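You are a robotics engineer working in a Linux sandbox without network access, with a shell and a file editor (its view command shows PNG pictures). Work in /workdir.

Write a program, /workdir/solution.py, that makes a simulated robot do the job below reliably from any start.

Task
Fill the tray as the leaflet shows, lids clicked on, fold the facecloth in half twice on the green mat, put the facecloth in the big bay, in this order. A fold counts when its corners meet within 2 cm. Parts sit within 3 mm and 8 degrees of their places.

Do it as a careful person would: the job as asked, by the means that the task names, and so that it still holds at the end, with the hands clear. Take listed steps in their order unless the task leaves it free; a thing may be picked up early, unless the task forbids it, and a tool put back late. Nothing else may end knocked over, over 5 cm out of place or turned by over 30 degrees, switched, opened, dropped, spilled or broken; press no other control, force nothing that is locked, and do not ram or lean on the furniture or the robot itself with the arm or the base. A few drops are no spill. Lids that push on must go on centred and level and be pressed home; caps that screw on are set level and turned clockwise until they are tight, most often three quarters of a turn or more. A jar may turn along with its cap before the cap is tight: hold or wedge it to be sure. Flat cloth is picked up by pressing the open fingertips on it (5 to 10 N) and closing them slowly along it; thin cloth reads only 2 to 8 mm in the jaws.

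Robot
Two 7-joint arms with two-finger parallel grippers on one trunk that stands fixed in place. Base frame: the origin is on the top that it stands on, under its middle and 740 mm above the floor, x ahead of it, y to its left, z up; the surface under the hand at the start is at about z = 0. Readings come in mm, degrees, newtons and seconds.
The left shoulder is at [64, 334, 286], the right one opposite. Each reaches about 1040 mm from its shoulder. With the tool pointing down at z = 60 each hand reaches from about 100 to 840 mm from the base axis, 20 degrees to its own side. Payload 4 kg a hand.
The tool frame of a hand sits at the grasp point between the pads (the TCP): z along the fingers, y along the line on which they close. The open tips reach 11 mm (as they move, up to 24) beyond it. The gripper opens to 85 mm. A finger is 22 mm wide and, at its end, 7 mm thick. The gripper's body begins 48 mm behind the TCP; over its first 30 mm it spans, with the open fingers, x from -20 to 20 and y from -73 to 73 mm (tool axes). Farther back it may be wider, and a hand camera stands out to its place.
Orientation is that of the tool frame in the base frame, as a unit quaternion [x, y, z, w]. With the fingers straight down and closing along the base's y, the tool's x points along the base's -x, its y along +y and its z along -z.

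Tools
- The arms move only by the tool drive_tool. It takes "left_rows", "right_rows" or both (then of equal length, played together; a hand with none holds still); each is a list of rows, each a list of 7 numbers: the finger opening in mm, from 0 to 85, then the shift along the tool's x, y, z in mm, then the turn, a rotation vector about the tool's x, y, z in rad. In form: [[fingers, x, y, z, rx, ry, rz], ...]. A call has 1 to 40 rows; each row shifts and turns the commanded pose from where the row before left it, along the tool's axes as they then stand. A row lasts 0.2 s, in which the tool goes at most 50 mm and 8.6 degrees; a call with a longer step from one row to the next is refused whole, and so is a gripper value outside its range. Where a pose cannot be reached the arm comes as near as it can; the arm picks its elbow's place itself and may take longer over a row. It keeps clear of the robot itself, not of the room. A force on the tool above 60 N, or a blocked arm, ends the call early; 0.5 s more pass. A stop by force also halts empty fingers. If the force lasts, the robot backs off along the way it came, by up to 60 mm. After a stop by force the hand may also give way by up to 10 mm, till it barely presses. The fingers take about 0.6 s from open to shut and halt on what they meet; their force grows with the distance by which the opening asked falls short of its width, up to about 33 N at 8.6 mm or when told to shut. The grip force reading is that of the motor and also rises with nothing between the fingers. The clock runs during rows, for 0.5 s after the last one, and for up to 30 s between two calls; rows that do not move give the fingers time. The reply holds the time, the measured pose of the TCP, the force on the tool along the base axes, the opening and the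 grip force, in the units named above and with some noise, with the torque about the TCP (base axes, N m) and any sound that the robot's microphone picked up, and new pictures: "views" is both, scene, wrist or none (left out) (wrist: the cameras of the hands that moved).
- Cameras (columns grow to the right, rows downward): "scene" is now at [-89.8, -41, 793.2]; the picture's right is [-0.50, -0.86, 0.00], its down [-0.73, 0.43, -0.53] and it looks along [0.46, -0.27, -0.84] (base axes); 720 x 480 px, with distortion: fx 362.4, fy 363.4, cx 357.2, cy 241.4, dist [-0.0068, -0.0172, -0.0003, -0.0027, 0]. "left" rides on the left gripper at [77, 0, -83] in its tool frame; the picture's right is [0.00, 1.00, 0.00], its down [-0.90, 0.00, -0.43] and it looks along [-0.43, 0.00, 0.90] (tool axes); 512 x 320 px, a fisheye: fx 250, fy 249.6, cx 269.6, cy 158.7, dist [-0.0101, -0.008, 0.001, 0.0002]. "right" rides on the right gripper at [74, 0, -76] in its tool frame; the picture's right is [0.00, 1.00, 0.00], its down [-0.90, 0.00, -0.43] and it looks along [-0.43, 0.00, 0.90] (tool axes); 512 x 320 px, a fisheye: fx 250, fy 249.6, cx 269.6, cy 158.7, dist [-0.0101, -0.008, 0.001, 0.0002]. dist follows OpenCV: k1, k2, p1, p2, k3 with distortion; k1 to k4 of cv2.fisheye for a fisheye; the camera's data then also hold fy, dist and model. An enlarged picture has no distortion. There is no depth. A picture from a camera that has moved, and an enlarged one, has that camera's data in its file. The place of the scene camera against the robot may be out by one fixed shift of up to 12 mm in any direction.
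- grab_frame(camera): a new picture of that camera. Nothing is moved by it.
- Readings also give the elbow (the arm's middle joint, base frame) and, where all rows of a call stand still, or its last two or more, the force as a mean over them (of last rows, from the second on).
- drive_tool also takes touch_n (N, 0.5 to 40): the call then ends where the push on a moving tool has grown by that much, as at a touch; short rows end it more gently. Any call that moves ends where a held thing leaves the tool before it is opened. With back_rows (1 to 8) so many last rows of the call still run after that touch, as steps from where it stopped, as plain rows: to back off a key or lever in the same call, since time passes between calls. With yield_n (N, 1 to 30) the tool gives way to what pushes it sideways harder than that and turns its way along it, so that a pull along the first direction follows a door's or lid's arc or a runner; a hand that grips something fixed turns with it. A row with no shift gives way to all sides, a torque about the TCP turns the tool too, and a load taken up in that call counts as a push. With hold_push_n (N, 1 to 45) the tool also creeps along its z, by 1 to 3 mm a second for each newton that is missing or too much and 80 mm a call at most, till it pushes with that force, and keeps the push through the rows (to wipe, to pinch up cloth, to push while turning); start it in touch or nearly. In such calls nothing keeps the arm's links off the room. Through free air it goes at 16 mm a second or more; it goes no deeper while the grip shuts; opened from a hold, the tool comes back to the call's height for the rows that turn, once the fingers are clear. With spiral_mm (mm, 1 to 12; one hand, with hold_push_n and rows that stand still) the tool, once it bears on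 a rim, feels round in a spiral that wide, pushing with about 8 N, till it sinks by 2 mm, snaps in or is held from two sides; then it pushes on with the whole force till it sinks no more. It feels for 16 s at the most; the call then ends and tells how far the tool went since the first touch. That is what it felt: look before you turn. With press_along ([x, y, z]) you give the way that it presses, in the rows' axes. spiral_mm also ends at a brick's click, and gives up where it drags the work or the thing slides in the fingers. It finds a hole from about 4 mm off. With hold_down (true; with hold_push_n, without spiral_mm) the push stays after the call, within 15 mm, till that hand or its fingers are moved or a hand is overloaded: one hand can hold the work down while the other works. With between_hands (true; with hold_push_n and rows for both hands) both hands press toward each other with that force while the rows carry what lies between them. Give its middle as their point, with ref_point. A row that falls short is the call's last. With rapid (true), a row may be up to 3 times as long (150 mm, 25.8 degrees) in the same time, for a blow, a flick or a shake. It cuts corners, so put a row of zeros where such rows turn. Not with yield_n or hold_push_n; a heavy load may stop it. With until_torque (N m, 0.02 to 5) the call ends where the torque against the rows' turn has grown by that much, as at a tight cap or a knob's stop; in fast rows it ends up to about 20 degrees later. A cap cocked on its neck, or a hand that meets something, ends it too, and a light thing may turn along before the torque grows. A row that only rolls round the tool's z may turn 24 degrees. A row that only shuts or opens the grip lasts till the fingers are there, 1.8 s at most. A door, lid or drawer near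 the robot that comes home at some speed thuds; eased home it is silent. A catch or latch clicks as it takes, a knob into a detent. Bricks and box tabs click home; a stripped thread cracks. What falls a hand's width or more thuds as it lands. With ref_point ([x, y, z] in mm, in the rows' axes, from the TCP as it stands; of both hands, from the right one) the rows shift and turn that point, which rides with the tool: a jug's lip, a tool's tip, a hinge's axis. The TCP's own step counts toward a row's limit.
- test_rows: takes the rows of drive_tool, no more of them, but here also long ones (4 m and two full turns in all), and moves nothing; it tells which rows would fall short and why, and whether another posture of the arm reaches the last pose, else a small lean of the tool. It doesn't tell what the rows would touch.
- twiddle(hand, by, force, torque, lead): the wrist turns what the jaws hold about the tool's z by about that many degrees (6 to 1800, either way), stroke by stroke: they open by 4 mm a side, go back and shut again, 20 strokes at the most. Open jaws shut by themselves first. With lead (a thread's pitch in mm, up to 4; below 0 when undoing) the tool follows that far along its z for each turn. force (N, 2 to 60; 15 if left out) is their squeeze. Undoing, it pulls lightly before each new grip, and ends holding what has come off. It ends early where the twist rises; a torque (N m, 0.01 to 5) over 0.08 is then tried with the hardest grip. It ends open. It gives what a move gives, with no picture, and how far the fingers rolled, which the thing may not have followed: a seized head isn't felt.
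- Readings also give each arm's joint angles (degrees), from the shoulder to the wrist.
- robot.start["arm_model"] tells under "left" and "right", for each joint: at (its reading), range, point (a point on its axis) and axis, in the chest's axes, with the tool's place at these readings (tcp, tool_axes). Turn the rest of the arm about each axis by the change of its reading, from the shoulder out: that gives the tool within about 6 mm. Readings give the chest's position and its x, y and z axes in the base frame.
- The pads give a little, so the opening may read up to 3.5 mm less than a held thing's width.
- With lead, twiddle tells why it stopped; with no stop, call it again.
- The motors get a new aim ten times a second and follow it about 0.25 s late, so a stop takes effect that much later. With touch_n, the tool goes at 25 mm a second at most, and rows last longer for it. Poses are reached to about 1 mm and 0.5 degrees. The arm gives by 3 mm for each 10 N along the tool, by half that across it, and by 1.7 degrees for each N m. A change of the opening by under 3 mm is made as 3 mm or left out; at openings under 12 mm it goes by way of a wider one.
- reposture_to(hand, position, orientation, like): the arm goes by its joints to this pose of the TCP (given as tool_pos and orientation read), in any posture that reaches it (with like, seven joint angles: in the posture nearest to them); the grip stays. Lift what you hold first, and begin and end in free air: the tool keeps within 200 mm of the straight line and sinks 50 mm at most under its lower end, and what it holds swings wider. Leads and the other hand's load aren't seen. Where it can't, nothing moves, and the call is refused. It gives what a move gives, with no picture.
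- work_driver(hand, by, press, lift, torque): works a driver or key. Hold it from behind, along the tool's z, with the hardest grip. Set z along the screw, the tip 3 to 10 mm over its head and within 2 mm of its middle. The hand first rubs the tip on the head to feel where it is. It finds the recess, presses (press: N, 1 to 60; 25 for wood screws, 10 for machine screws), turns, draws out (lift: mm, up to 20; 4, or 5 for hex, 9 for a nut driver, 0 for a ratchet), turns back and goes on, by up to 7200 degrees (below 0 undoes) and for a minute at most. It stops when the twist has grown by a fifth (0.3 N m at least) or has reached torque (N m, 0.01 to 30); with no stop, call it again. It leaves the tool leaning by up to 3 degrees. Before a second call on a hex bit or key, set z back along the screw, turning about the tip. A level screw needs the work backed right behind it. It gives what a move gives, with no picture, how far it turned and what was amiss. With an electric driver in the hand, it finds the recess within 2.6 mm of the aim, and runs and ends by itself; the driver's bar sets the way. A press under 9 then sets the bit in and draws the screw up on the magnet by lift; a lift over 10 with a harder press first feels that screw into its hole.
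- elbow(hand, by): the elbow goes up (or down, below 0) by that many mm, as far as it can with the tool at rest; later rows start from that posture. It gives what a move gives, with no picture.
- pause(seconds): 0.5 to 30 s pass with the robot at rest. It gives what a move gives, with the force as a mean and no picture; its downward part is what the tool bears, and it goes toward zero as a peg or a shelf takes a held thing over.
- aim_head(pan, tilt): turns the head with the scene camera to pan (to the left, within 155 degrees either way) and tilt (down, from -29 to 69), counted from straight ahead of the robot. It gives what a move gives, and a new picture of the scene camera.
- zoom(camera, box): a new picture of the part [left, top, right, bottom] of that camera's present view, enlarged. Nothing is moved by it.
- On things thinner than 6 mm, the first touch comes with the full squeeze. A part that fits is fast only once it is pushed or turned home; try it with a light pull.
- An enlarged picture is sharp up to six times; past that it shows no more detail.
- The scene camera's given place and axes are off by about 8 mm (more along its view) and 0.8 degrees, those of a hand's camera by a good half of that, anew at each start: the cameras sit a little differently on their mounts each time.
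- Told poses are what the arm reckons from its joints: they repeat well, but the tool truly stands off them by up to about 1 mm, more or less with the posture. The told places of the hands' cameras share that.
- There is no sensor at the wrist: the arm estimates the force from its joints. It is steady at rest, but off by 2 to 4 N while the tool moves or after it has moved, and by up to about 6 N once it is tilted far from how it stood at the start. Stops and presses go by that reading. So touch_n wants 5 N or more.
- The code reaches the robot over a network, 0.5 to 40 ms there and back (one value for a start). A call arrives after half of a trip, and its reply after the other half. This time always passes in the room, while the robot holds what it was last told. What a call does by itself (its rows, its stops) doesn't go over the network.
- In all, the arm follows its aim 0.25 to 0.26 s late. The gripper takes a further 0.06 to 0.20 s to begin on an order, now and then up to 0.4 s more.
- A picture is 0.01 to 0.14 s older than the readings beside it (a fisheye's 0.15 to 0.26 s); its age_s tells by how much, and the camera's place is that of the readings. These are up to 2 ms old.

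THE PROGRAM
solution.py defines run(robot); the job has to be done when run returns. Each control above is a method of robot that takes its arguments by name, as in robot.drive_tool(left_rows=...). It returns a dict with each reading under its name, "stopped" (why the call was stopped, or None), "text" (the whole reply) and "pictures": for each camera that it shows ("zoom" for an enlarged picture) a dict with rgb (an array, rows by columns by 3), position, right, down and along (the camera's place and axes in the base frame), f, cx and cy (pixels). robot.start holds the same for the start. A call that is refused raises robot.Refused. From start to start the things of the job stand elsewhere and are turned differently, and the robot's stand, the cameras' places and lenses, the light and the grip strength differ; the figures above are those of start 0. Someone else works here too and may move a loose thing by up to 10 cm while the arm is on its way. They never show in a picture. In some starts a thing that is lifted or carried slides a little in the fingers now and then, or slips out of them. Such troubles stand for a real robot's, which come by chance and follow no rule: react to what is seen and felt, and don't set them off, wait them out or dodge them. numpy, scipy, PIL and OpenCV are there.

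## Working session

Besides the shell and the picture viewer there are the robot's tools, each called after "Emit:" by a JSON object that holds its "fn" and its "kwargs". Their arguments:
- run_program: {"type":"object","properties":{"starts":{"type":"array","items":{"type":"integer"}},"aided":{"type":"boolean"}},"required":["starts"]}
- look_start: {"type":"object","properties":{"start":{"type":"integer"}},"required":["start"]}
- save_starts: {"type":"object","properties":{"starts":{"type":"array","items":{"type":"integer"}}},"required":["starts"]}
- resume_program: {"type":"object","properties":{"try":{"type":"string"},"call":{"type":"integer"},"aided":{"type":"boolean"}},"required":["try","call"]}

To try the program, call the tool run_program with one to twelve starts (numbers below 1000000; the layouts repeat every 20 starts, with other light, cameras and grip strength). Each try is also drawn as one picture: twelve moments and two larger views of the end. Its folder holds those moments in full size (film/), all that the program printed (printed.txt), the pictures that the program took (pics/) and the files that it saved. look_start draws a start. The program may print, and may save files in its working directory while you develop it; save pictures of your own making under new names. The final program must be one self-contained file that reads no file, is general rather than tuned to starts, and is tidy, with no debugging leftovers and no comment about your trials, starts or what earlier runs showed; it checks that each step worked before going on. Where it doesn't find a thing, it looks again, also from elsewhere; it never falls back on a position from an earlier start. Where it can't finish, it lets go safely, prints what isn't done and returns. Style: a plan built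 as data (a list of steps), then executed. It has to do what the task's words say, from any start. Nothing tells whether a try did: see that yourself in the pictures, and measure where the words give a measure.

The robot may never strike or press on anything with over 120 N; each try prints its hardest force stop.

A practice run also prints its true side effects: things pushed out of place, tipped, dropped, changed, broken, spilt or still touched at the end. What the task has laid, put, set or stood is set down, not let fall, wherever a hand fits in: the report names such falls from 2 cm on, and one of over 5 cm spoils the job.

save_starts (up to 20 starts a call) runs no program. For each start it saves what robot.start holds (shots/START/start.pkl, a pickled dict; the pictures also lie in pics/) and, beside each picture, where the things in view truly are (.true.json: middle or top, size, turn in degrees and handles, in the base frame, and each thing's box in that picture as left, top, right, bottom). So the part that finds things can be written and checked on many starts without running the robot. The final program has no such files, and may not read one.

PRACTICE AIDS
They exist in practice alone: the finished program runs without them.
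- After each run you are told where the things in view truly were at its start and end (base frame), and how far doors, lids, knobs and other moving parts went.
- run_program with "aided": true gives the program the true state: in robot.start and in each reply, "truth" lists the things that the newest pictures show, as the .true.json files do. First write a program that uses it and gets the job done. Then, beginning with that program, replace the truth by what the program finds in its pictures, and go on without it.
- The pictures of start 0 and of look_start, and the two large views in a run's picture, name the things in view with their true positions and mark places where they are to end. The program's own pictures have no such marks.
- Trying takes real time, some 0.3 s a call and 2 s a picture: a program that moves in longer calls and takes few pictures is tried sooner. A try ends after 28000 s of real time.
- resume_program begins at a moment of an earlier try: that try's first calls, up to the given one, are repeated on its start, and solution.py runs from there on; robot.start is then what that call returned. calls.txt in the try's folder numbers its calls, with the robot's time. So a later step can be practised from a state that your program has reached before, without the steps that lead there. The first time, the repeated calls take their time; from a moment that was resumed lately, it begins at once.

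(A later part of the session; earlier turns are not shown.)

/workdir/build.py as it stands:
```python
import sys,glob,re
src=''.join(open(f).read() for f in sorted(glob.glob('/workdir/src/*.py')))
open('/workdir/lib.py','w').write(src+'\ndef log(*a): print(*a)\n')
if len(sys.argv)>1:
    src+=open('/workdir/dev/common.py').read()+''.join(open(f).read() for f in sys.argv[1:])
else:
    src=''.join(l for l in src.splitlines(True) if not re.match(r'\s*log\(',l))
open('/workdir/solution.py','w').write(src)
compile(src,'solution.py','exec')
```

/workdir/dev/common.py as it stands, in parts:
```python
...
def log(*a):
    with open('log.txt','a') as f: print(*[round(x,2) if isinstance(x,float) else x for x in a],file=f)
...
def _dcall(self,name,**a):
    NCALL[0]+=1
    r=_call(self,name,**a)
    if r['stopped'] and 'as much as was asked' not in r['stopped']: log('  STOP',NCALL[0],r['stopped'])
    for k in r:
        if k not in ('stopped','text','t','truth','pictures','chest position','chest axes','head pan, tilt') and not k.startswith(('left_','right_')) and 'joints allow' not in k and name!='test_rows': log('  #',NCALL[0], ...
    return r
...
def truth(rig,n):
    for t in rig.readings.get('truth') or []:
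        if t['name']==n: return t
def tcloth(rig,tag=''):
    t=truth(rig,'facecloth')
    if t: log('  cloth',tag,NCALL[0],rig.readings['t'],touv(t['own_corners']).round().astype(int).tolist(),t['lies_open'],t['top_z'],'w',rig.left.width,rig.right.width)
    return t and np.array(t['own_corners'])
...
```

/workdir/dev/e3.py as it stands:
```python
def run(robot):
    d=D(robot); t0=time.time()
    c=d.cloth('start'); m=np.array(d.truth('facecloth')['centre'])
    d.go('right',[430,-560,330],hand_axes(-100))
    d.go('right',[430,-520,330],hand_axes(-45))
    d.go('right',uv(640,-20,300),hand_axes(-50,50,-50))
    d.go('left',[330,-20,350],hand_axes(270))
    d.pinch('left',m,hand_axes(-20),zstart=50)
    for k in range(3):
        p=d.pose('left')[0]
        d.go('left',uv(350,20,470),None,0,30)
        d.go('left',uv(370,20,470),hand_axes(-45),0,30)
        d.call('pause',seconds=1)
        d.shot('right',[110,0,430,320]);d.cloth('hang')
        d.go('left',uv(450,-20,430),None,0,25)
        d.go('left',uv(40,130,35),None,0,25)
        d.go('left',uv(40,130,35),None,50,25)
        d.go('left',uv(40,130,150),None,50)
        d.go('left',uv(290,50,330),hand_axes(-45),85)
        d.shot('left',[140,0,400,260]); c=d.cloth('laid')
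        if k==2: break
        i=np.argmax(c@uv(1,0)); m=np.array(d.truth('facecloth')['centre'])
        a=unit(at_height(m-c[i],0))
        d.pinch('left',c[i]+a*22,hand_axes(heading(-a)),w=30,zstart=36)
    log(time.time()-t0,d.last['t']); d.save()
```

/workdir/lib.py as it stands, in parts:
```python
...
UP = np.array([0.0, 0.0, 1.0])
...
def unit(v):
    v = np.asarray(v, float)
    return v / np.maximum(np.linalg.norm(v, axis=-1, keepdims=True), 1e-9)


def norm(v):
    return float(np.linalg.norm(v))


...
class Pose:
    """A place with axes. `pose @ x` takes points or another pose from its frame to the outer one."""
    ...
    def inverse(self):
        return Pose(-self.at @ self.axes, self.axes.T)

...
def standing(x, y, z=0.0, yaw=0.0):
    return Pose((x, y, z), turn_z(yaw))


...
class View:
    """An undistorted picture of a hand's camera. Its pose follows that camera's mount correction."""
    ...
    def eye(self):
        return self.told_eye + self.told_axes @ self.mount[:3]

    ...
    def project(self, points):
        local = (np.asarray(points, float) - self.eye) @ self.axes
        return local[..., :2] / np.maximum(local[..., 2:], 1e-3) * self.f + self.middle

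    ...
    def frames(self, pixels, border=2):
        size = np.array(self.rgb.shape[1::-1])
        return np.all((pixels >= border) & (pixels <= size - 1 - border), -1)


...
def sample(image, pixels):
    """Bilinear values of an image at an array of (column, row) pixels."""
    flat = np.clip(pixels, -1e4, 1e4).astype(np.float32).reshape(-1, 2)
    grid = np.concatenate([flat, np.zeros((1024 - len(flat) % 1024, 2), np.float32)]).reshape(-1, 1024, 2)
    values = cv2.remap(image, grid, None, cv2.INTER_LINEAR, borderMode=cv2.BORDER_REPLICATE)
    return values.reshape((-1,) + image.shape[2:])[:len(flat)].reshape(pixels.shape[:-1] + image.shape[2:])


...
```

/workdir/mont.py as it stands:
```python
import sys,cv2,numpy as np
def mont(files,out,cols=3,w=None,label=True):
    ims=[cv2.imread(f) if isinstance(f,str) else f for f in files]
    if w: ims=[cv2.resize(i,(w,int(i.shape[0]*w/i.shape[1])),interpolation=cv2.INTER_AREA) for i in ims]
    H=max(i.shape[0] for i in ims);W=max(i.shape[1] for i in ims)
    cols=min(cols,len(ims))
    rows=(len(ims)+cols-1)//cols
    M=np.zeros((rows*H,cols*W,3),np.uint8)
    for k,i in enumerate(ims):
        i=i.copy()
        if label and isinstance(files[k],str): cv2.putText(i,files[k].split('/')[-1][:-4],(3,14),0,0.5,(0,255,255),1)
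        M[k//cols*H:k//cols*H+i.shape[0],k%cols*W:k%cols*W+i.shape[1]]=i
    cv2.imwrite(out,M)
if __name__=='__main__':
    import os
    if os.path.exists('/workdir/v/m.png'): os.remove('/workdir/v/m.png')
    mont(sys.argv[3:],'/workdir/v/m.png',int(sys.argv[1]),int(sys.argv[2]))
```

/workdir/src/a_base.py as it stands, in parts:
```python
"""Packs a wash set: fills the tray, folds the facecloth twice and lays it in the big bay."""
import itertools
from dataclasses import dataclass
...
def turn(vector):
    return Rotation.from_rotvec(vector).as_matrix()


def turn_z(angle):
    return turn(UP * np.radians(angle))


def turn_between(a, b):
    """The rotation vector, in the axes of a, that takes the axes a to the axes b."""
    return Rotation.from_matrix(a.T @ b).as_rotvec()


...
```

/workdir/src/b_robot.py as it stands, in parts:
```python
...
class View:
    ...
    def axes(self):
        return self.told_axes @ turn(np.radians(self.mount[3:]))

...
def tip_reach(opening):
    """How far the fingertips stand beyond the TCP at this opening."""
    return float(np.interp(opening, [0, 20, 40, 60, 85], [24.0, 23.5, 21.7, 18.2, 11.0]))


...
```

View /workdir/v/m.png

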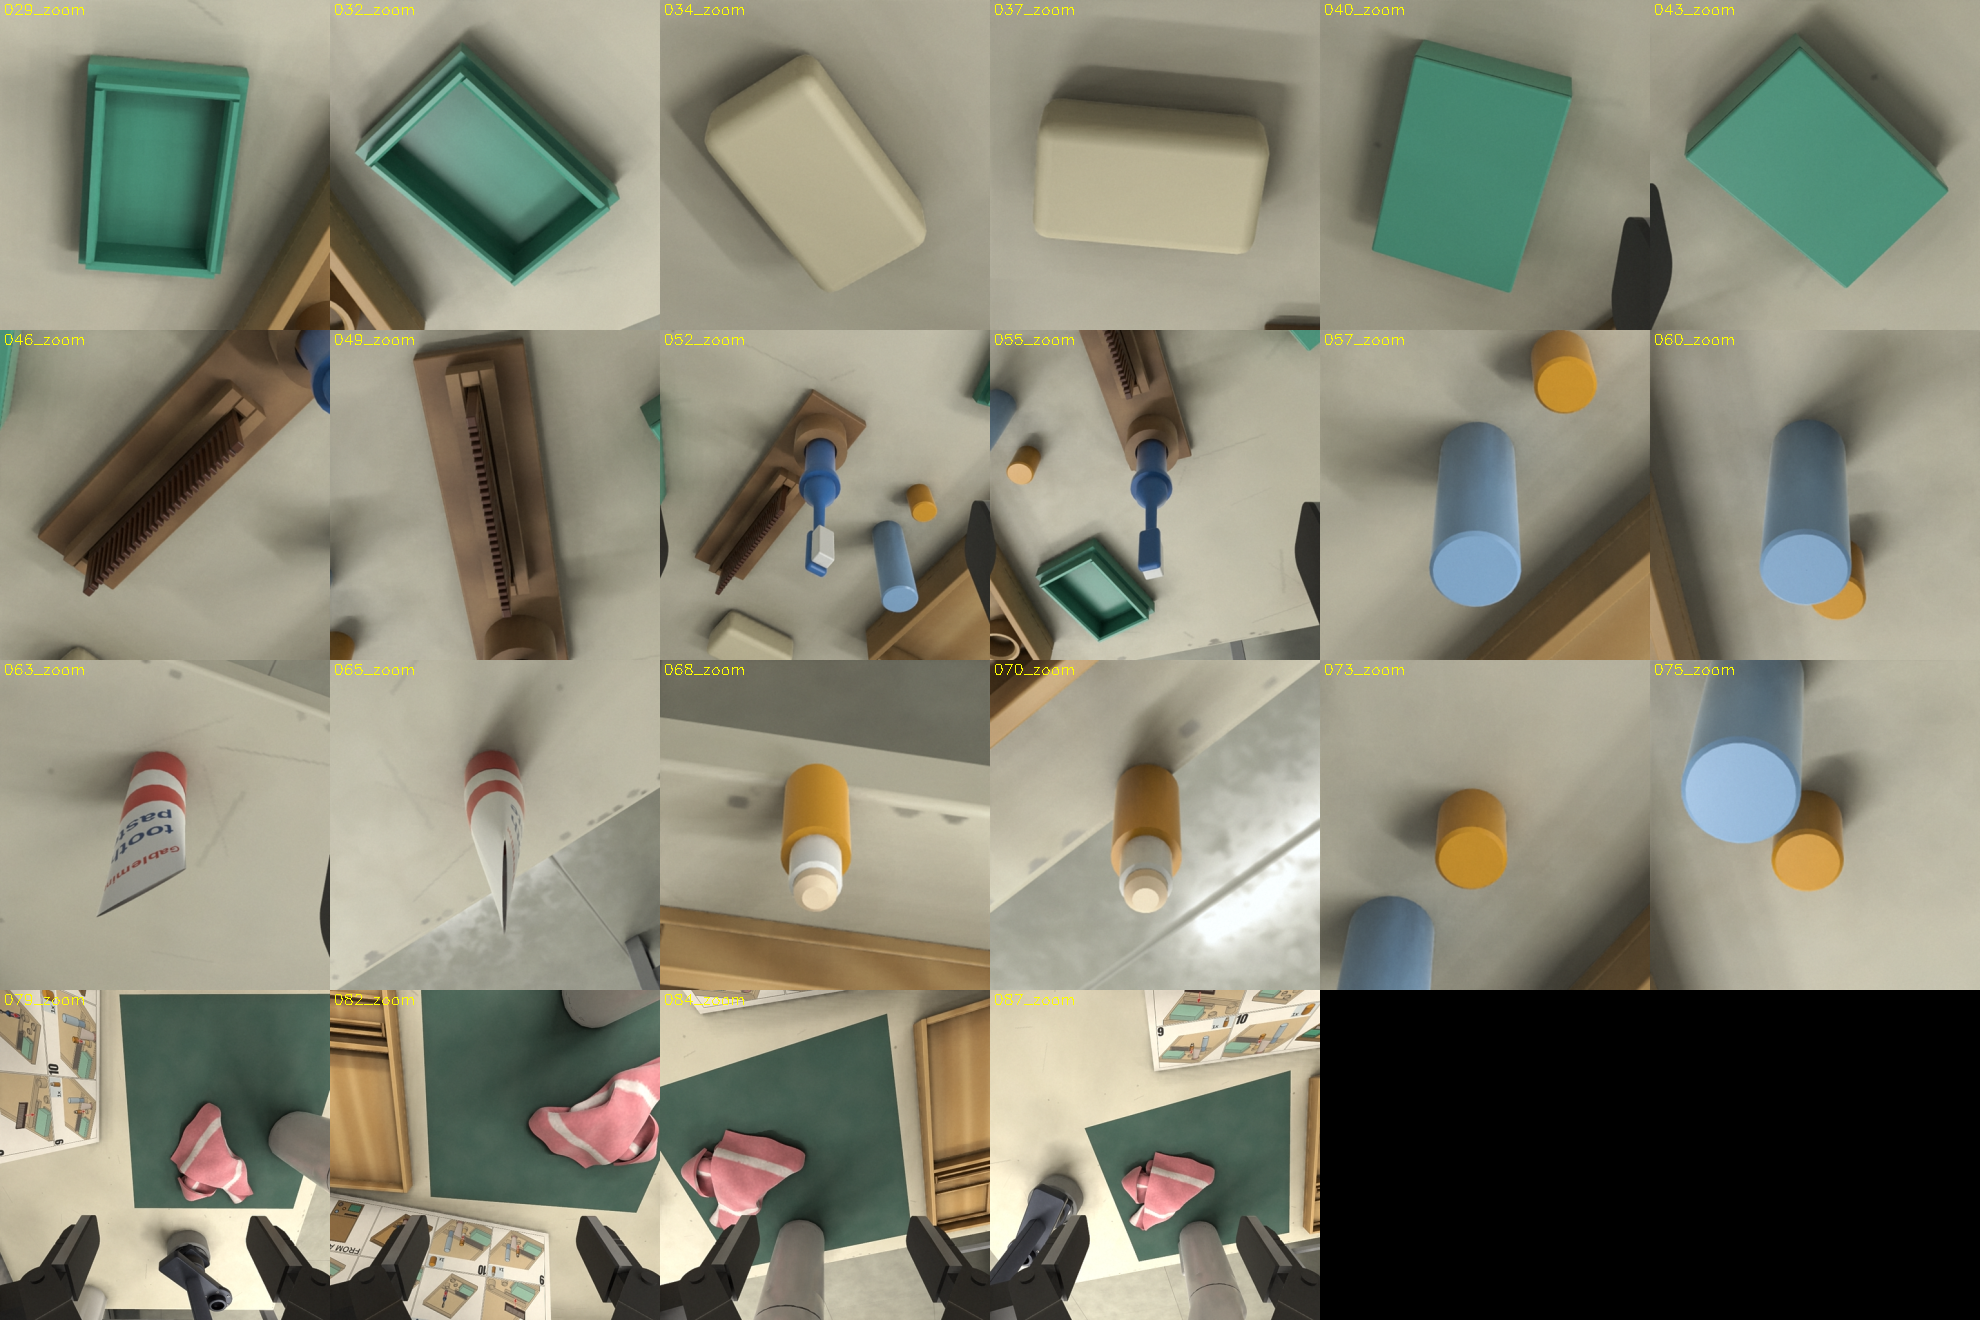

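```bash
cd /workdir; sed -i "s/and name!='test_rows': log/and name not in ('test_rows','zoom','grab_frame'): log/" dev/common.py
cat > src/c_shapes.py <<'E'


# ---------------------------------------------------------------- shapes

class Solid:
    """A convex body between two polygons with equally many corners."""

    def __init__(self, lower, upper, paint=None):
        n = len(lower)
        self.corners, self.paint = np.vstack([lower, upper]), paint
        i, j = np.arange(n), (np.arange(n) + 1) % n
        sides = unit(np.cross(upper[j] - lower[i], upper[i] - lower[j]))
        self.normals = np.vstack([sides, -UP, UP])
        self.offsets = (self.corners @ self.normals.T).max(0)
        self.edges = np.vstack([np.c_[i, j], np.c_[i, j] + n, np.c_[j, j + n]])
        self.faces = np.vstack([np.c_[i, [n] * n], np.c_[i, [n + 1] * n], np.c_[i, j]])
        self.sharp = np.arange(3 * n) < (3 * n if n == 4 else 2 * n)

    def smooth(self, lower=True, upper=True):
        """Marks rims that only show where they are part of the outline."""
        n = len(self.corners) // 2
        self.sharp[:n], self.sharp[n:2 * n] = not lower, not upper
        return self

    def showing(self, eye):
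        front = (self.normals @ eye > self.offsets)[self.faces]
        return np.where(self.sharp, front.any(1), front[:, 0] != front[:, 1])

    def distance(self, points):
        return (points @ self.normals.T - self.offsets).max(-1)

    def hides(self, points, eye, skin=0.15):
        near = eye @ self.normals.T - self.offsets + skin
        slope = (points - eye) @ self.normals.T
        cut = -near / np.where(np.abs(slope) < 1e-9, 1e-9, slope)
        return np.where(slope < 0, cut, 0).max(-1) < np.where(slope < 0, 1, cut).min(-1)


def rectangle(x0, x1, y0, y1, z):
    return np.array([[x0, y0, z], [x1, y0, z], [x1, y1, z], [x0, y1, z]], float)


def oval(a, b, z, x=0.0, y=0.0):
    angles = np.linspace(0, 2 * np.pi, 32, endpoint=False)
    return np.column_stack([x + a * np.cos(angles), y + b * np.sin(angles), np.full(32, float(z))])


def rounded(length, width, radius, z):
    angles = np.radians([quarter + a for quarter in (0, 90, 180, 270) for a in (1, 30, 60, 89)])
    arc = np.column_stack([np.cos(angles), np.sin(angles)])
    return np.c_[np.sign(arc) * [length / 2 - radius, width / 2 - radius] + arc * radius, np.full(16, float(z))]


def block(length, width, z0, z1, x=0.0, y=0.0, paint=None):
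    span = x - length / 2, x + length / 2, y - width / 2, y + width / 2
    return Solid(rectangle(*span, z0), rectangle(*span, z1), paint)


def drum(radius, z0, z1, top=None, x=0.0, y=0.0, paint=None):
    top = top or radius
    return Solid(oval(radius, radius, z0, x, y), oval(top, top, z1, x, y), paint)


def ring(outer, inner, z0, z1, x=0.0, y=0.0, paint=None):
    return [drum(outer, z0, z1, None, x, y, paint), drum(inner, z1 - 0.01, z1, None, x, y).smooth(upper=False)]


def fence(length, width, wall, z0, z1, x=0.0, y=0.0, paint=None):
    """Four walls with these outer measures."""
    return ([block(wall, width, z0, z1, x + s * (length - wall) / 2, y, paint) for s in (-1, 1)]
            + [block(length - 2 * wall, wall, z0, z1, x, y + s * (width - wall) / 2, paint) for s in (-1, 1)])


class Shape:
    def __init__(self, *solids):
        self.solids = solids
        self.corners = np.vstack([s.corners for s in solids])
        firsts = np.cumsum([0] + [len(s.corners) for s in solids])
        self.edges = np.vstack([s.edges + first for s, first in zip(solids, firsts)])
        self.middle = (self.corners.min(0) + self.corners.max(0)) / 2
        self.radius = float(np.linalg.norm(self.corners - self.middle, axis=1).max())
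        self.cloud = self.along(self.edges, 3.0)[0]

    def spread(self, edges, spacing):
        """Evenly spaced spots on these edges: each spot's edge and its share of the way along it."""
        lengths = np.linalg.norm(self.corners[edges[:, 1]] - self.corners[edges[:, 0]], axis=1)
        ends = np.cumsum(lengths)
        marks = np.arange(spacing / 2, lengths.sum(), spacing)
        which = np.minimum(np.searchsorted(ends, marks), len(edges) - 1)
        return edges[which], 1 - (ends[which] - marks) / lengths[which]

    def along(self, edges, spacing):
        edges, share = self.spread(edges, spacing)
        a, b = self.corners[edges[:, 0]], self.corners[edges[:, 1]]
        return a + (b - a) * share[:, None], unit(b - a)

    def hides(self, points, eye, skin=0.15):
        return np.any([s.hides(points, eye, skin) for s in self.solids], 0)

    def distance(self, points):
        return np.min([s.distance(points) for s in self.solids], 0)

    def outline(self, eye, spacing):
        """Points and directions of the edges that can be seen from this eye."""
        showing = np.concatenate([s.showing(eye) for s in self.solids])
        points, directions = self.along(self.edges[showing], spacing)
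        seen = ~self.hides(points, eye)
        return points[seen], directions[seen]
E
cat > src/d_fit.py <<'E'


# ---------------------------------------------------------------- fitting shapes to pictures

def gradients(view):
    if not hasattr(view, "gradients"):
        logs = np.log(cv2.GaussianBlur(view.rgb.astype(np.float32), (0, 0), 1.2) + 30)
        grey = logs.mean(2, keepdims=True)
        image = 0.6 * grey + 1.5 * (logs - grey)
        view.gradients = [cv2.Sobel(image, cv2.CV_32F, *order, scale=1 / 8) for order in ((1, 0), (0, 1))]
    return view.gradients


class EdgeScan:
    """How strong an edge the picture shows across each of a shape's edge points, `reach` mm to either side."""

    def __init__(self, view, points, directions, reach):
        inside = view.frames(view.project(points), 4)
        self.view, self.inside, self.points = view, inside, points[inside]
        self.pixels = view.project(self.points)
        along = unit(view.project(self.points + directions[inside] * 0.1) - self.pixels)
        self.across = along[:, ::-1] * [-1, 1]
        self.scale = view.f / norm(points.mean(0) - view.eye)
        self.half = int(reach * self.scale) + 3
        self.offsets = np.arange(-self.half, self.half + 1.0)
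        spots = self.pixels[:, None] + self.across[:, None] * self.offsets[:, None]
        gx, gy = (np.mean([sample(g, spots + along[:, None] * k) for k in (-2, 0, 2)], 0) for g in gradients(view))
        over, beside = (np.linalg.norm(gx * d[:, None, :1] + gy * d[:, None, 1:], axis=-1)
                        for d in (self.across, along))
        self.strength = np.maximum(over - 1.2 * beside - 0.002, 0)
        middle, before, after = over[:, 1:-1], over[:, :-2], over[:, 2:]
        self.peaks = self.offsets[1:-1] + (after - before) / np.maximum(4 * middle - 2 * before - 2 * after, 1e-9)
        self.weights = ((middle > before) & (middle >= after)) * (self.strength / (self.strength + 0.012))[:, 1:-1]

    def shift_to(self, points):
        """How many pixels these points lie across the edge from the scanned ones."""
        return np.sum((self.view.project(points) - self.pixels) * self.across, -1)

    def support(self, shifts, blur):
        """The summed evidence for edges at these shifts; the last axis runs over the points."""
        sigma = max(blur * self.scale, 1.0)
        spread = np.minimum(ndimage.gaussian_filter1d(self.weights, sigma, axis=1, mode="constant") * sigma * 2.5, 1)
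        columns = np.clip(np.rint(shifts).astype(int) + self.half - 1, 0, spread.shape[1] - 1)
        return spread[np.arange(len(spread)), columns].sum(-1)

    def nearest(self, shifts, blur):
        """For each point the likeliest edge near its shift, and a weight."""
        sigma = max(blur * self.scale, 1.2)
        likely = self.weights * np.exp(-0.5 * (np.clip(self.peaks - shifts[:, None], -999, 999) / sigma) ** 2)
        best = np.arange(len(likely)), likely.argmax(1)
        return np.where(likely[best] > 0, self.peaks[best], shifts), likely[best]


def slopes_of(function, count):
    base = function(np.zeros(count))
    return np.column_stack([(function(step) - base) / 0.02 for step in np.eye(count) * 0.02])


def solve_scans(scans, slopes, shifts, blurs, stiffness, pull=0.0):
    """The change of parameters that lays the scanned points on edges, starting from these shifts."""
    cuts = np.cumsum([len(s.points) for s in scans])[:-1]
    for blur in blurs:
        found, weights = np.hstack([s.nearest(part, blur) for s, part in zip(scans, np.split(shifts, cuts))])
        weighted = slopes.T * weights
        change = np.linalg.solve(weighted @ slopes + np.diag(stiffness), weighted @ found - stiffness * pull)
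        shifts = slopes @ change
    return change, weights
E
cat > off.py <<'E'
import pickle,glob,json,sys,types,time
from lib import *
import lib
from mont import mont
np.set_printoptions(precision=2,suppress=True,linewidth=200)
def load(run):
    run=run if run.startswith('/') or run.startswith('runs') else 'runs/'+run
    files=sorted(glob.glob(run+'/pics/*_zoom.png'),key=lambda f:int(f.split('/')[-1].split('_')[0])); recs=[]
    with open(run+'/views.pkl','rb') as f:
        while True:
            try: recs.append(pickle.load(f))
            except EOFError: break
    files=files[-len(recs):] if len(files)>len(recs) else files
    out=[]; mounts={'left':np.zeros(6),'right':np.zeros(6)}
    for r,fn in zip(recs,files):
        v=View.__new__(View); v.__dict__.update(r); v.file=fn
        v.rgb=cv2.imread(fn)[:,:,::-1].copy(); v.tool=Pose(*r['tool']); mounts[r['side']][:]=r['mount']; v.mount=mounts[r['side']]
        out.append(v)
    return out
def tpose(v,name,z=None):
    for t in v.truth:
        if t['name']==name:
            c=t.get('centre',t.get('top')); return standing(c[0],c[1],t.get('foot_top_z',[0])[0],t['yaw'])
def draw(v,items,scale=1,sp=0.7):
    im=cv2.resize(v.rgb[:,:,::-1],None,fx=scale,fy=scale,interpolation=cv2.INTER_CUBIC).copy()
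    for shape,pose in items:
        p,_=shape.outline(pose.inverse@v.eye,sp)
        for x,y in (v.project(pose@p)+.5)*scale-.5:
            if 0<=x<im.shape[1]-1 and 0<=y<im.shape[0]-1: im[int(round(y)),int(round(x))]=(255,0,255)
    return im
def uv(u,v,z=0): return np.array([(u+v)*.70711,(v-u)*.70711,z])
def touv(p): p=np.asarray(p,float); return np.stack([(p[...,0]-p[...,1])*.70711,(p[...,0]+p[...,1])*.70711,p[...,2]],-1)
E
python3 build.py dev/e4.py
cat > t1.py <<'E'
from off import *
V=[v for v in load('006_start2') if v.tag=='tray']
T=standing(400,-484,0,-45)
ims=[]
for v in V[3:5]+V[0:1]:
    xs,ys=np.meshgrid(np.arange(-110,110,.25),np.arange(-25,-175,-.25))
    im=sample(v.rgb,v.project(T@np.dstack([xs,ys,xs*0+20])))[:,:,::-1].copy()
    for x in range(-100,101,20): cv2.line(im,((x+110)*4,0),((x+110)*4,600),(255,255,0),1); cv2.putText(im,str(x),((x+110)*4,12),0,.45,(255,255,255))
    for y in range(-160,-30,20): cv2.line(im,(0,(-25-y)*4),(880,(-25-y)*4),(255,255,0),1); cv2.putText(im,str(y),(0,(-25-y)*4),0,.45,(255,255,255))
    ims.append(im); print(T.inverse@v.eye)
mont(ims[:2],'v/m.png',2)
E
python3 t1.py
```

```text
[ 75.02 -92.14 200.2 ]
[   6.22 -174.8   208.7 ]
[ 75.94 -93.06 269.2 ]
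```

View /workdir/v/m.png

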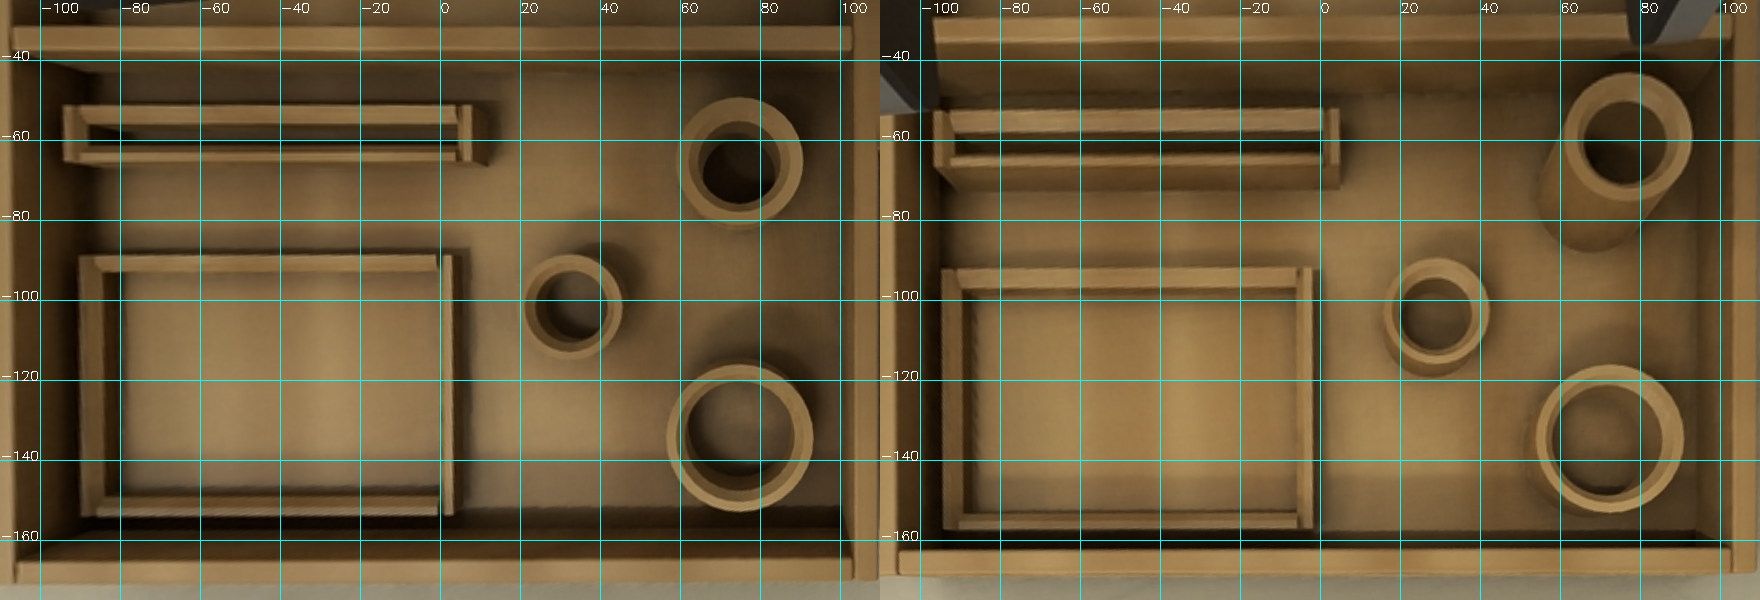

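View /workdir/v/m.png

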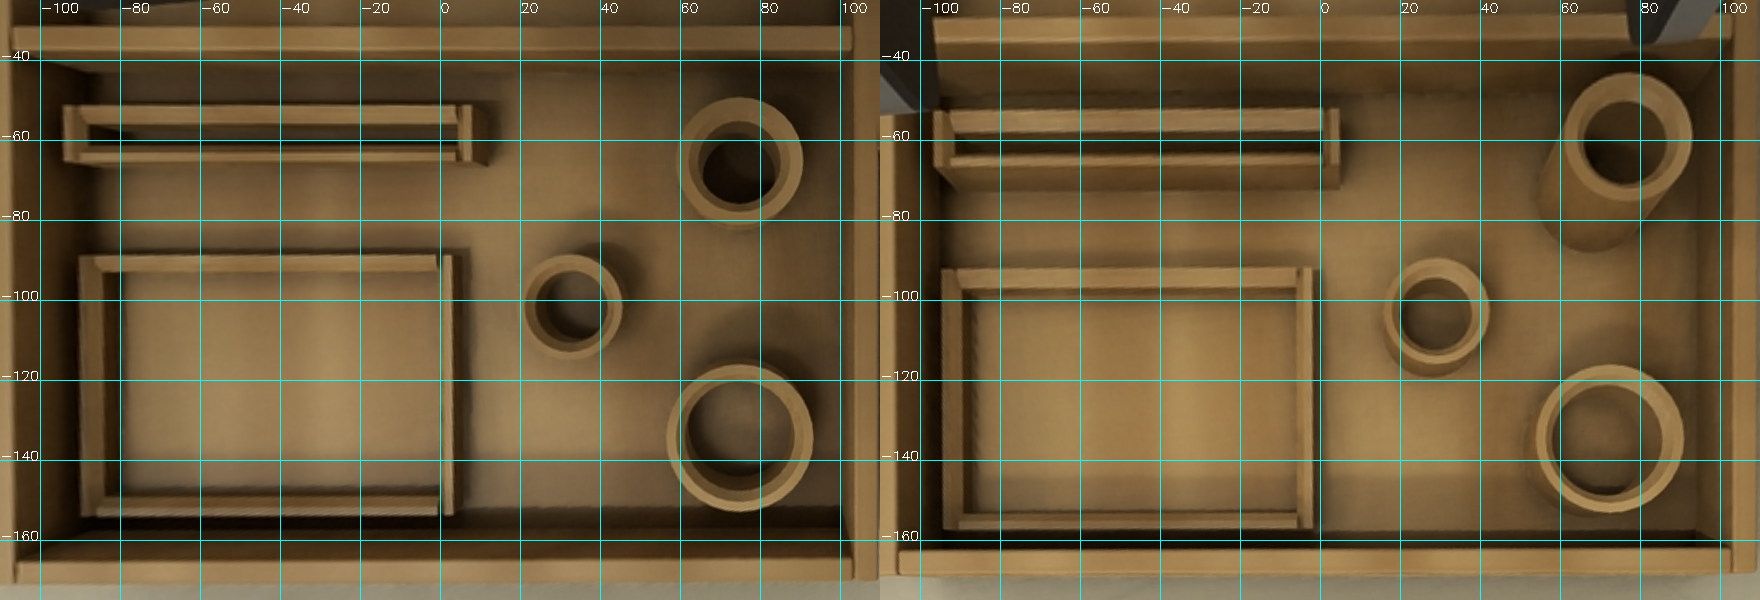

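```bash
cd /workdir; cat >> off.py <<'E'
import os
if os.path.exists('/workdir/v/m.png'): os.remove('/workdir/v/m.png')
E
python3 - <<'E'
import re
s=open('src/d_fit.py').read()
a=s.index('def hand_shape'); b=s.index('def scan_shape')
s=s[:a]+s[b:]
s=s.replace('(hand_shape(view.opening), view.tool)','(gripper_shape(round(view.opening)), view.tool)')
open('src/d_fit.py','w').write(s)
open('src/c_shapes.py','a').write('''

@functools.cache
def gripper_shape(opening):
    """The gripper with its fingers, in the tool frame."""
    tip, side = tip_reach(opening), opening / 2
    solids = [block(40, 128, -92, -62), block(40, 76, -62, -48), drum(38, -142, -78)]
    for s in (-1, 1):
        def span(half, near, far, z):
            return rectangle(-half, half, *sorted((s * near, s * far)), z)
        solids += [block(22, 7.5, tip - 38, tip, y=s * (side + 3.75)),
                   Solid(span(8, side + 1, side + 16, tip - 40), span(7, side + 1, side + 7, tip - 1)),
                   Solid(span(20, side * 0.5, 42 + side * 0.73, -66), span(20, side + 1, side + 29, tip - 44))]
    return Shape(*solids)


WRIST = Shape(drum(50, -310, -142), block(56, 50, -125, -64, x=76), block(150, 100, -170, -135))
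''')
E
sed -i 's/^import itertools/import functools\nimport itertools/' src/a_base.py; sed -i 's/hand_shape(v.opening)/gripper_shape(round(v.opening))/' fitdims.py; python3 build.py dev/e4.py; time python3 t1.py
```

```text
0.562 {'w': 5.88, 'h': 33.61, 'dy': -36.34, 'fx': -46.28, 'fy': -120.69, 'fl': 93.44, 'fw': 65.41, 'fwall': 2.4, 'fh': 16.56, 'sx': -44.08, 'sy': -57.58, 'sl': 101.93, 'sw': 13.61, 'swall': 1.94, 'shh': 21.68, 'ax': 71.89, 'ay': -65.45, 'ao': 14.84, 'ai': 10.16, 'ah': 32.38, 'bx': 29.68, 'by': -100.79, 'bo': 12.94, 'bi': 9.78, 'bh': 19.94, 'cx': 71.72, 'cy': -132.87, 'co': 18.26, 'ci': 14.07, 'ch': 20.78, 'L': 210, 'W': 330}
0.483 {'w': 5.86, 'h': 33.51, 'dy': -35.97, 'fx': -46.4, 'fy': -120.46, 'fl': 94.06, 'fw': 65.8, 'fwall': 2.61, 'fh': 16.1, 'sx': -44.05, 'sy': -57.27, 'sl': 102.25, 'sw': 13.64, 'swall': 2.13, 'shh': 21.17, 'ax': 71.82, 'ay': -65.79, 'ao': 14.7, 'ai': 9.67, 'ah': 32.98, 'bx': 29.5, 'by': -100.54, 'bo': 13.06, 'bi': 9.59, 'bh': 19.99, 'cx': 71.7, 'cy': -132.65, 'co': 18.27, 'ci': 13.79, 'ch': 20.71, 'L': 210, 'W': 330}
[-1.26  5.45  2.93 -0.34  0.05  0.05] [ 398.3  -484.48    0.  ] -44.79 0.51 0.7 [ 0.4  0.1 -0.3 -0.1  0.   0.   0.2 -0.1  0.   0.  -0.3  0.2]
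[-1.73  4.72 -2.11  0.13  0.15  0.1 ] [ 399.25 -483.94    0.  ] -44.91 0.51 0.6 [ 0.   0.   0.   0.   0.   0.  -0.1 -0.3  0.   0.   0.   0. ]
[-1.32  5.62  2.14  0.31 -0.26 -0.13] [ 398.38 -484.61    0.  ] -44.48 0.47 0.6 [-0.4  0.4  0.4  0.   0.1 -0.3 -0.3  0.4 -0.1 -0.2 -0.3 -0.2]
[ 6.18  0.5  -4.07  0.28 -0.22 -0.23] [ 400.86 -484.23    0.  ] -44.68 0.43 0.7 [-0.2  0.6  0.6 -0.2  0.7 -0.3 -0.4  0.8  0.1 -0.5 -0.4  0. ]
[ 2.62 -3.29 -4.4   0.13 -0.14 -0.09] [ 400.34 -484.94    0.  ] -44.78 0.44 0.6 [-0.1  0.5  0.4  0.   0.4 -0.6 -0.3  0.4 -0.4 -0.6 -0.2 -0.1]
[-3.29  4.84  2.58 -0.28 -0.44 -0.18] [ 399.49 -482.78    0.  ] -44.53 0.46 0.7 [-0.4  0.3  0.6  0.2  0.2 -0.2 -0.2  0.4  0.3 -0.1 -0.4 -0.2]
0.456 {'w': 5.83, 'h': 33.4, 'dy': -35.75, 'fx': -46.39, 'fy': -120.31, 'fl': 94.57, 'fw': 66.18, 'fwall': 2.82, 'fh': 15.85, 'sx': -43.95, 'sy': -57.03, 'sl': 102.61, 'sw': 13.76, 'swall': 2.3, 'shh': 20.81, 'ax': 71.92, 'ay': -65.86, 'ao': 14.68, 'ai': 9.43, 'ah': 33.15, 'bx': 29.5, 'by': -100.26, 'bo': 13.13, 'bi': 9.27, 'bh': 19.76, 'cx': 71.86, 'cy': -132.45, 'co': 18.26, 'ci': 13.65, 'ch': 20.58, 'L': 210, 'W': 330}
real	0m22.052s
user	0m37.848s
sys	0m1.104s
```

View /workdir/v/m.png

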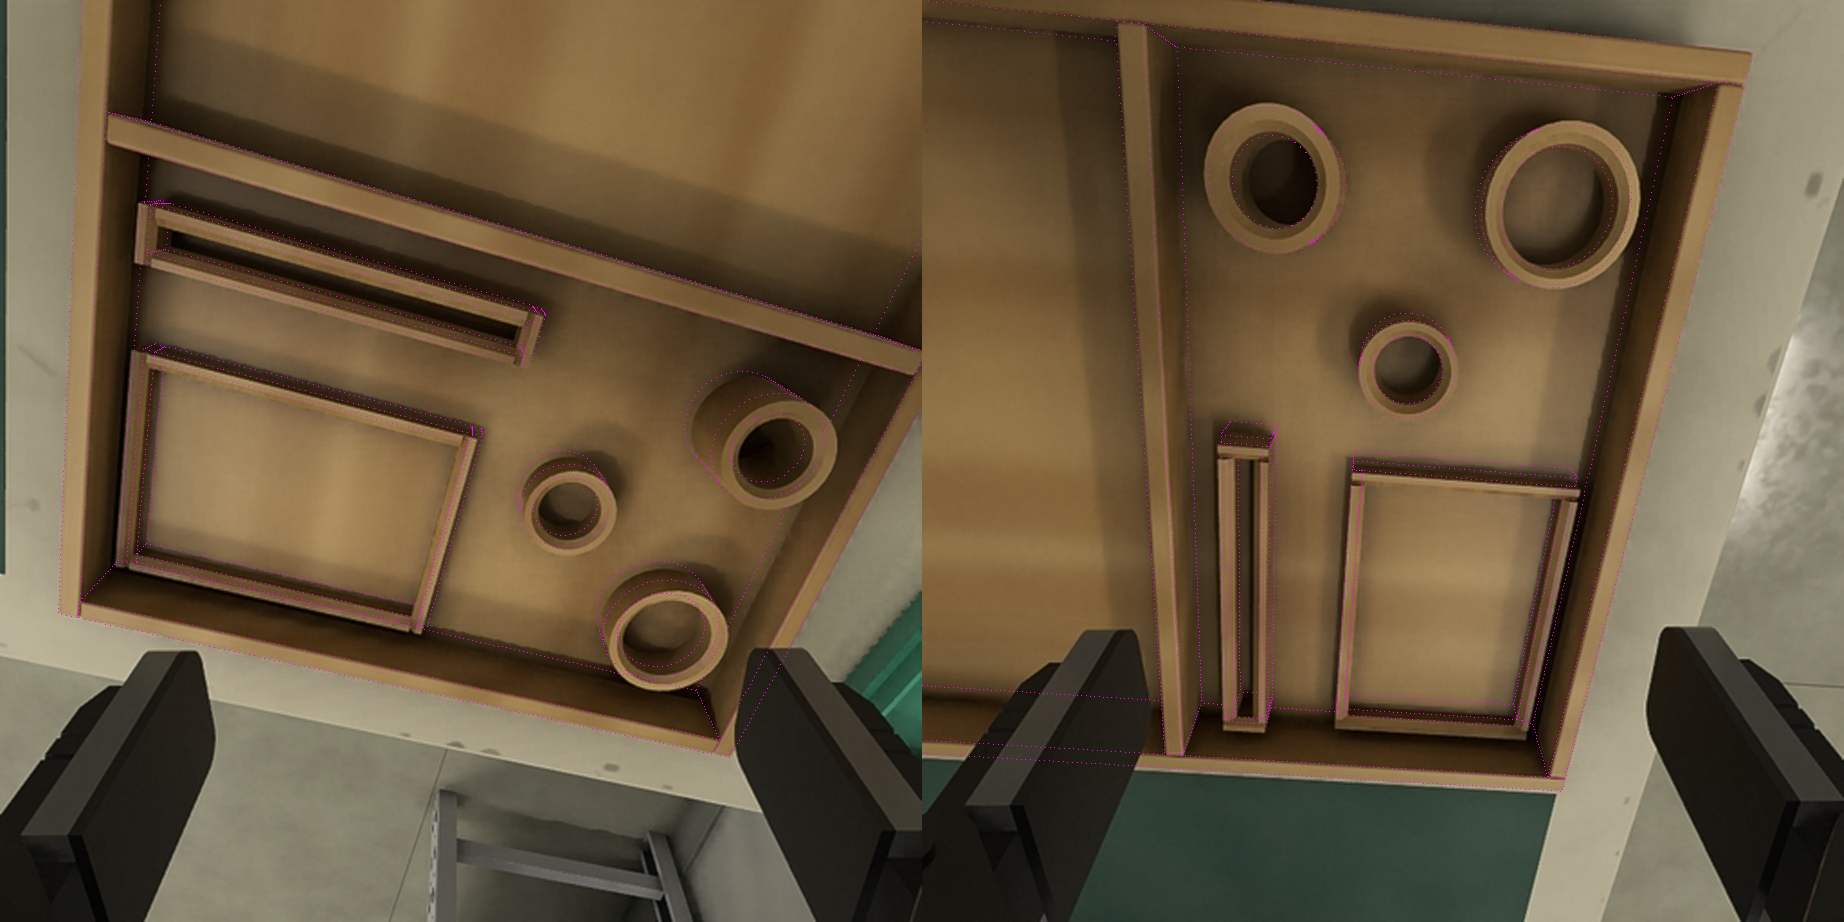

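```bash
cd /workdir; sed -i 's/\[max(reach \/ 12, 0.4)\],/[max(reach \/ 12, 0.4)] * 4,/' src/d_fit.py; python3 build.py dev/e4.py; sed -i 's/^runs=\[/P.update(dy=-35,fx=-46,fy=-120,fl=95.5,fw=67.5,fwall=3,fh=16,sx=-44,sy=-56,sl=103,sw=15,swall=2.8,shh=20,ax=72,ay=-66,ao=14.7,ai=9.2,ah=34,bx=30,by=-100,bo=13.1,bi=9,bh=20,cx=72,cy=-132,co=18.3,ci=13.5,ch=20)\nruns=[/; s/for k in range(3)/for k in range(6)/; s/k==2/k==5/; s/\[1,.7,.5\]/[1,.7,.6,.5,.5,.5]/' t1.py; OMP_NUM_THREADS=1 python3 t1.py | tail -8
```

```text
0.492 {'w': 5.67, 'h': 34.61, 'dy': -35.35, 'fx': -45.77, 'fy': -119.97, 'fl': 94.78, 'fw': 66.92, 'fwall': 2.48, 'fh': 14.28, 'sx': -43.0, 'sy': -56.66, 'sl': 103.67, 'sw': 13.96, 'swall': 2.63, 'shh': 19.8, 'ax': 72.34, 'ay': -65.6, 'ao': 14.7, 'ai': 9.36, 'ah': 32.85, 'bx': 30.08, 'by': -99.81, 'bo': 13.13, 'bi': 8.87, 'bh': 18.13, 'cx': 72.33, 'cy': -132.04, 'co': 18.27, 'ci': 13.54, 'ch': 20.28, 'L': 210, 'W': 330}
[-1.22  6.06  1.27 -0.29  0.01  0.03] [ 398.09 -484.68    0.  ] -44.74 0.47 0.6 [ 0.2 -0.1  0.   0.  -0.2  0.1  0.2 -0.1  0.   0.  -0.7  0.5]
[-2.12  2.64  2.95  0.27  0.22  0.14] [ 399.13 -484.04    0.  ] -44.9 0.52 0.6 [-0.1  0.2  0.   0.   0.   0.   0.   0.   0.   0.   0.   0. ]
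[-1.36  4.62  1.67  0.04 -0.27 -0.1 ] [ 397.9  -484.65    0.  ] -44.51 0.51 0.6 [-0.2  0.1  0.   0.   0.   0.   0.2  0.3  0.   0.  -0.3  0.1]
[ 5.64  0.22 -2.52  0.36 -0.11 -0.16] [ 400.06 -484.08    0.  ] -44.69 0.48 0.6 [-0.4  0.4  0.2  0.2  0.   0.  -0.1  0.2  0.1 -0.4  0.1 -0.2]
[ 2.22 -3.76 -3.51  0.1  -0.05 -0.07] [ 399.57 -484.86    0.  ] -44.76 0.5 0.6 [-0.1  0.2  0.1  0.2  0.   0.  -0.1  0.2 -0.2 -0.1  0.   0. ]
[-3.28  4.08  2.02 -0.5  -0.46 -0.18] [ 399.01 -482.76    0.  ] -44.56 0.49 0.6 [ 0.   0.   0.   0.   0.   0.   0.   0.   0.   0.  -0.5 -0.1]
0.495 {'w': 5.66, 'h': 34.6, 'dy': -35.45, 'fx': -45.53, 'fy': -120.01, 'fl': 94.66, 'fw': 66.87, 'fwall': 2.47, 'fh': 14.3, 'sx': -42.74, 'sy': -56.75, 'sl': 103.6, 'sw': 13.95, 'swall': 2.63, 'shh': 19.82, 'ax': 72.49, 'ay': -65.68, 'ao': 14.69, 'ai': 9.35, 'ah': 32.85, 'bx': 30.28, 'by': -99.86, 'bo': 13.11, 'bi': 8.87, 'bh': 18.13, 'cx': 72.49, 'cy': -132.06, 'co': 18.25, 'ci': 13.53, 'ch': 20.28, 'L': 210, 'W': 330}
```

```bash
cd /workdir; cat >> fitdims.py <<'E'
def fitdims6(make,P,obs,reach=2.0,iters=4,fixed=(),blur=.5,sp=1.0,prior=(.01,.01,.01,1,1,1),inner=6):
    """obs: list of [view,pose], a free pose for each view"""
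    names=[k for k in P if k not in fixed]; n=len(names)
    for it in range(iters):
        sh=make(**P); alts=[make(**{**P,k:P[k]+.02}) for k in names]; L=[]
        for o in obs:
            v,pose=o; eye=pose.inverse@v.eye
            ed,t=sh.spread(sh.edges[np.concatenate([s.showing(eye) for s in sh.solids])],sp)
            f=lambda s:pose@(s.corners[ed[:,0]]*(1-t[:,None])+s.corners[ed[:,1]]*t[:,None])
            ok=~sh.hides(pose.inverse@f(sh),eye)&~gripper_shape(round(v.opening)).hides(v.tool.inverse@f(sh),v.tool.inverse@v.eye)
            ed,t=ed[ok],t[ok]
            s=EdgeScan(v,f(sh),unit(sh.corners[ed[:,1]]-sh.corners[ed[:,0]])@pose.axes.T,reach); ed,t=ed[s.inside],t[s.inside]
            mv=lambda d,pose=pose:pose@Pose(d[:3],turn(np.radians(d[3:])))
            J=np.column_stack([s.shift_to(f(a))/.02 for a in alts]+[slopes_of(lambda d:s.shift_to(mv(d)@(pose.inverse@s.points)),6)])
            L.append([s,J,s.shift_to(s.points+best_slide([s],reach*.6)) if it==0 else np.zeros(len(J)),mv,None])
        for k in range(inner):
            H=np.eye(n)*.5; g=np.zeros(n); q=[]; K=[]
            for s,J,x,mv,_ in L:
                found,w=s.nearest(x,blur); A=(J.T*w)@J; b=(J.T*w)@found; A[n:,n:]+=np.diag(prior)
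                S=np.linalg.inv(A[n:,n:]); H+=A[:n,:n]-A[:n,n:]@S@A[n:,:n]; g+=b[:n]-A[:n,n:]@S@b[n:]; q.append(w.mean()); K.append((S,A,b))
            d=np.linalg.solve(H,g)
            for l,(S,A,b) in zip(L,K):
                l[4]=S@(b[n:]-A[n:,:n]@d); l[2]=l[1]@np.r_[d,l[4]]
        for o,l in zip(obs,L): o[1]=l[3](l[4])
        for k,x in zip(names,d): P[k]=round(float(P[k]+x),2)
    print(round(np.mean(q),3),' '.join(f'{k}={v}' for k,v in P.items()))
    return P
import inspect
def defaults(f): return {k:p.default for k,p in inspect.signature(f).parameters.items()}
E
cat >> t1.py <<'E'
o6=[[v,o[1]] for o in obs for v in o[0]]
P=fitdims6(tray,P,o6,iters=3,sp=2.5,blur=.9,fixed=('L','W','dy'),reach=3)
P=fitdims6(tray,P,o6,iters=4,sp=2.5,blur=.6,fixed=('L','W'),reach=3)
P=fitdims6(tray,P,o6,iters=4,sp=2.5,blur=.4,fixed=('L','W'))
for v,p in o6[:18]: print(p@[0,-100,15],np.degrees(turn_between(turn_z(-45),p.axes)))
mont([draw(v,[(tray(**P),p)],1.8,1.) for v,p in o6[2:4]],'v/m.png',2)
E
sed -i 's/for k in range(6)/for k in range(1)/' t1.py;  OMP_NUM_THREADS=1 python3 t1.py | tail -21
```

```text
0.603 w=5.96 h=34.3 dy=-35.01 fx=-46.99 fy=-119.99 fl=95.47 fw=66.61 fwall=2.49 fh=14.87 sx=-44.19 sy=-56.73 sl=105.99 sw=13.85 swall=3.34 shh=19.98 ax=71.93 ay=-65.46 ao=14.83 ai=9.43 ah=32.62 bx=29.36 by=-99.82 bo=13.17 bi=8.97 bh=17.72 cx=71.86 cy=-132.07 co=18.33 ci=13.58 ch=19.46 L=210 W=330
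0.537 w=6.01 h=35.74 dy=-34.43 fx=-47.49 fy=-119.68 fl=95.66 fw=67.05 fwall=2.48 fh=14.93 sx=-44.62 sy=-56.07 sl=108.33 sw=14.02 swall=4.42 shh=19.06 ax=71.67 ay=-65.1 ao=14.84 ai=9.46 ah=33.41 bx=29.09 by=-99.5 bo=13.2 bi=9.0 bh=18.34 cx=71.51 cy=-131.73 co=18.33 ci=13.6 ch=20.44 L=210 W=330
0.537 w=6.0 h=36.69 dy=-34.05 fx=-47.77 fy=-119.61 fl=95.96 fw=67.2 fwall=2.46 fh=15.1 sx=-44.75 sy=-55.8 sl=108.52 sw=14.11 swall=4.46 shh=19.06 ax=71.71 ay=-64.88 ao=14.86 ai=9.47 ah=33.47 bx=29.08 by=-99.4 bo=13.23 bi=9.02 bh=18.49 cx=71.56 cy=-131.68 co=18.37 ci=13.63 ch=20.46 L=210 W=330
[ 328.13 -556.55   11.79] [ 2.58  1.45 -0.13]
[ 326.31 -556.56   12.54] [-0.54 -1.23  0.32]
[ 328.1  -557.75   14.15] [-0.58  2.92  0.22]
[ 328.25 -556.86   12.41] [ 0.35  1.6  -0.29]
[ 328.35 -556.51   12.57] [0.49 1.62 0.27]
[ 326.56 -554.9    11.24] [-0.4  -2.27  0.2 ]
[ 328.25 -554.94   10.23] [0.7  3.16 0.29]
[ 328.71 -556.68   12.87] [-0.69 -0.55  0.16]
[ 328.97 -557.1    12.53] [-0.69 -0.23  0.13]
[ 328.61 -556.09   14.55] [0.22 0.04 0.08]
[ 329.28 -556.03   14.11] [ 1.   -0.93  0.1 ]
[ 329.39 -556.06   13.92] [-0.53 -0.35  0.09]
[ 328.27 -556.27    7.41] [ 0.57 -0.22  0.39]
[ 328.07 -558.08   12.97] [-0.79 -0.52  0.56]
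[ 328.35 -558.38   12.91] [-0.73 -0.2   0.5 ]
[ 328.18 -556.86   14.64] [-0.15  0.21  0.44]
[ 328.59 -557.01   13.65] [ 0.77 -0.73  0.45]
[ 328.37 -556.93   14.33] [-0.86  0.05  0.45]
```

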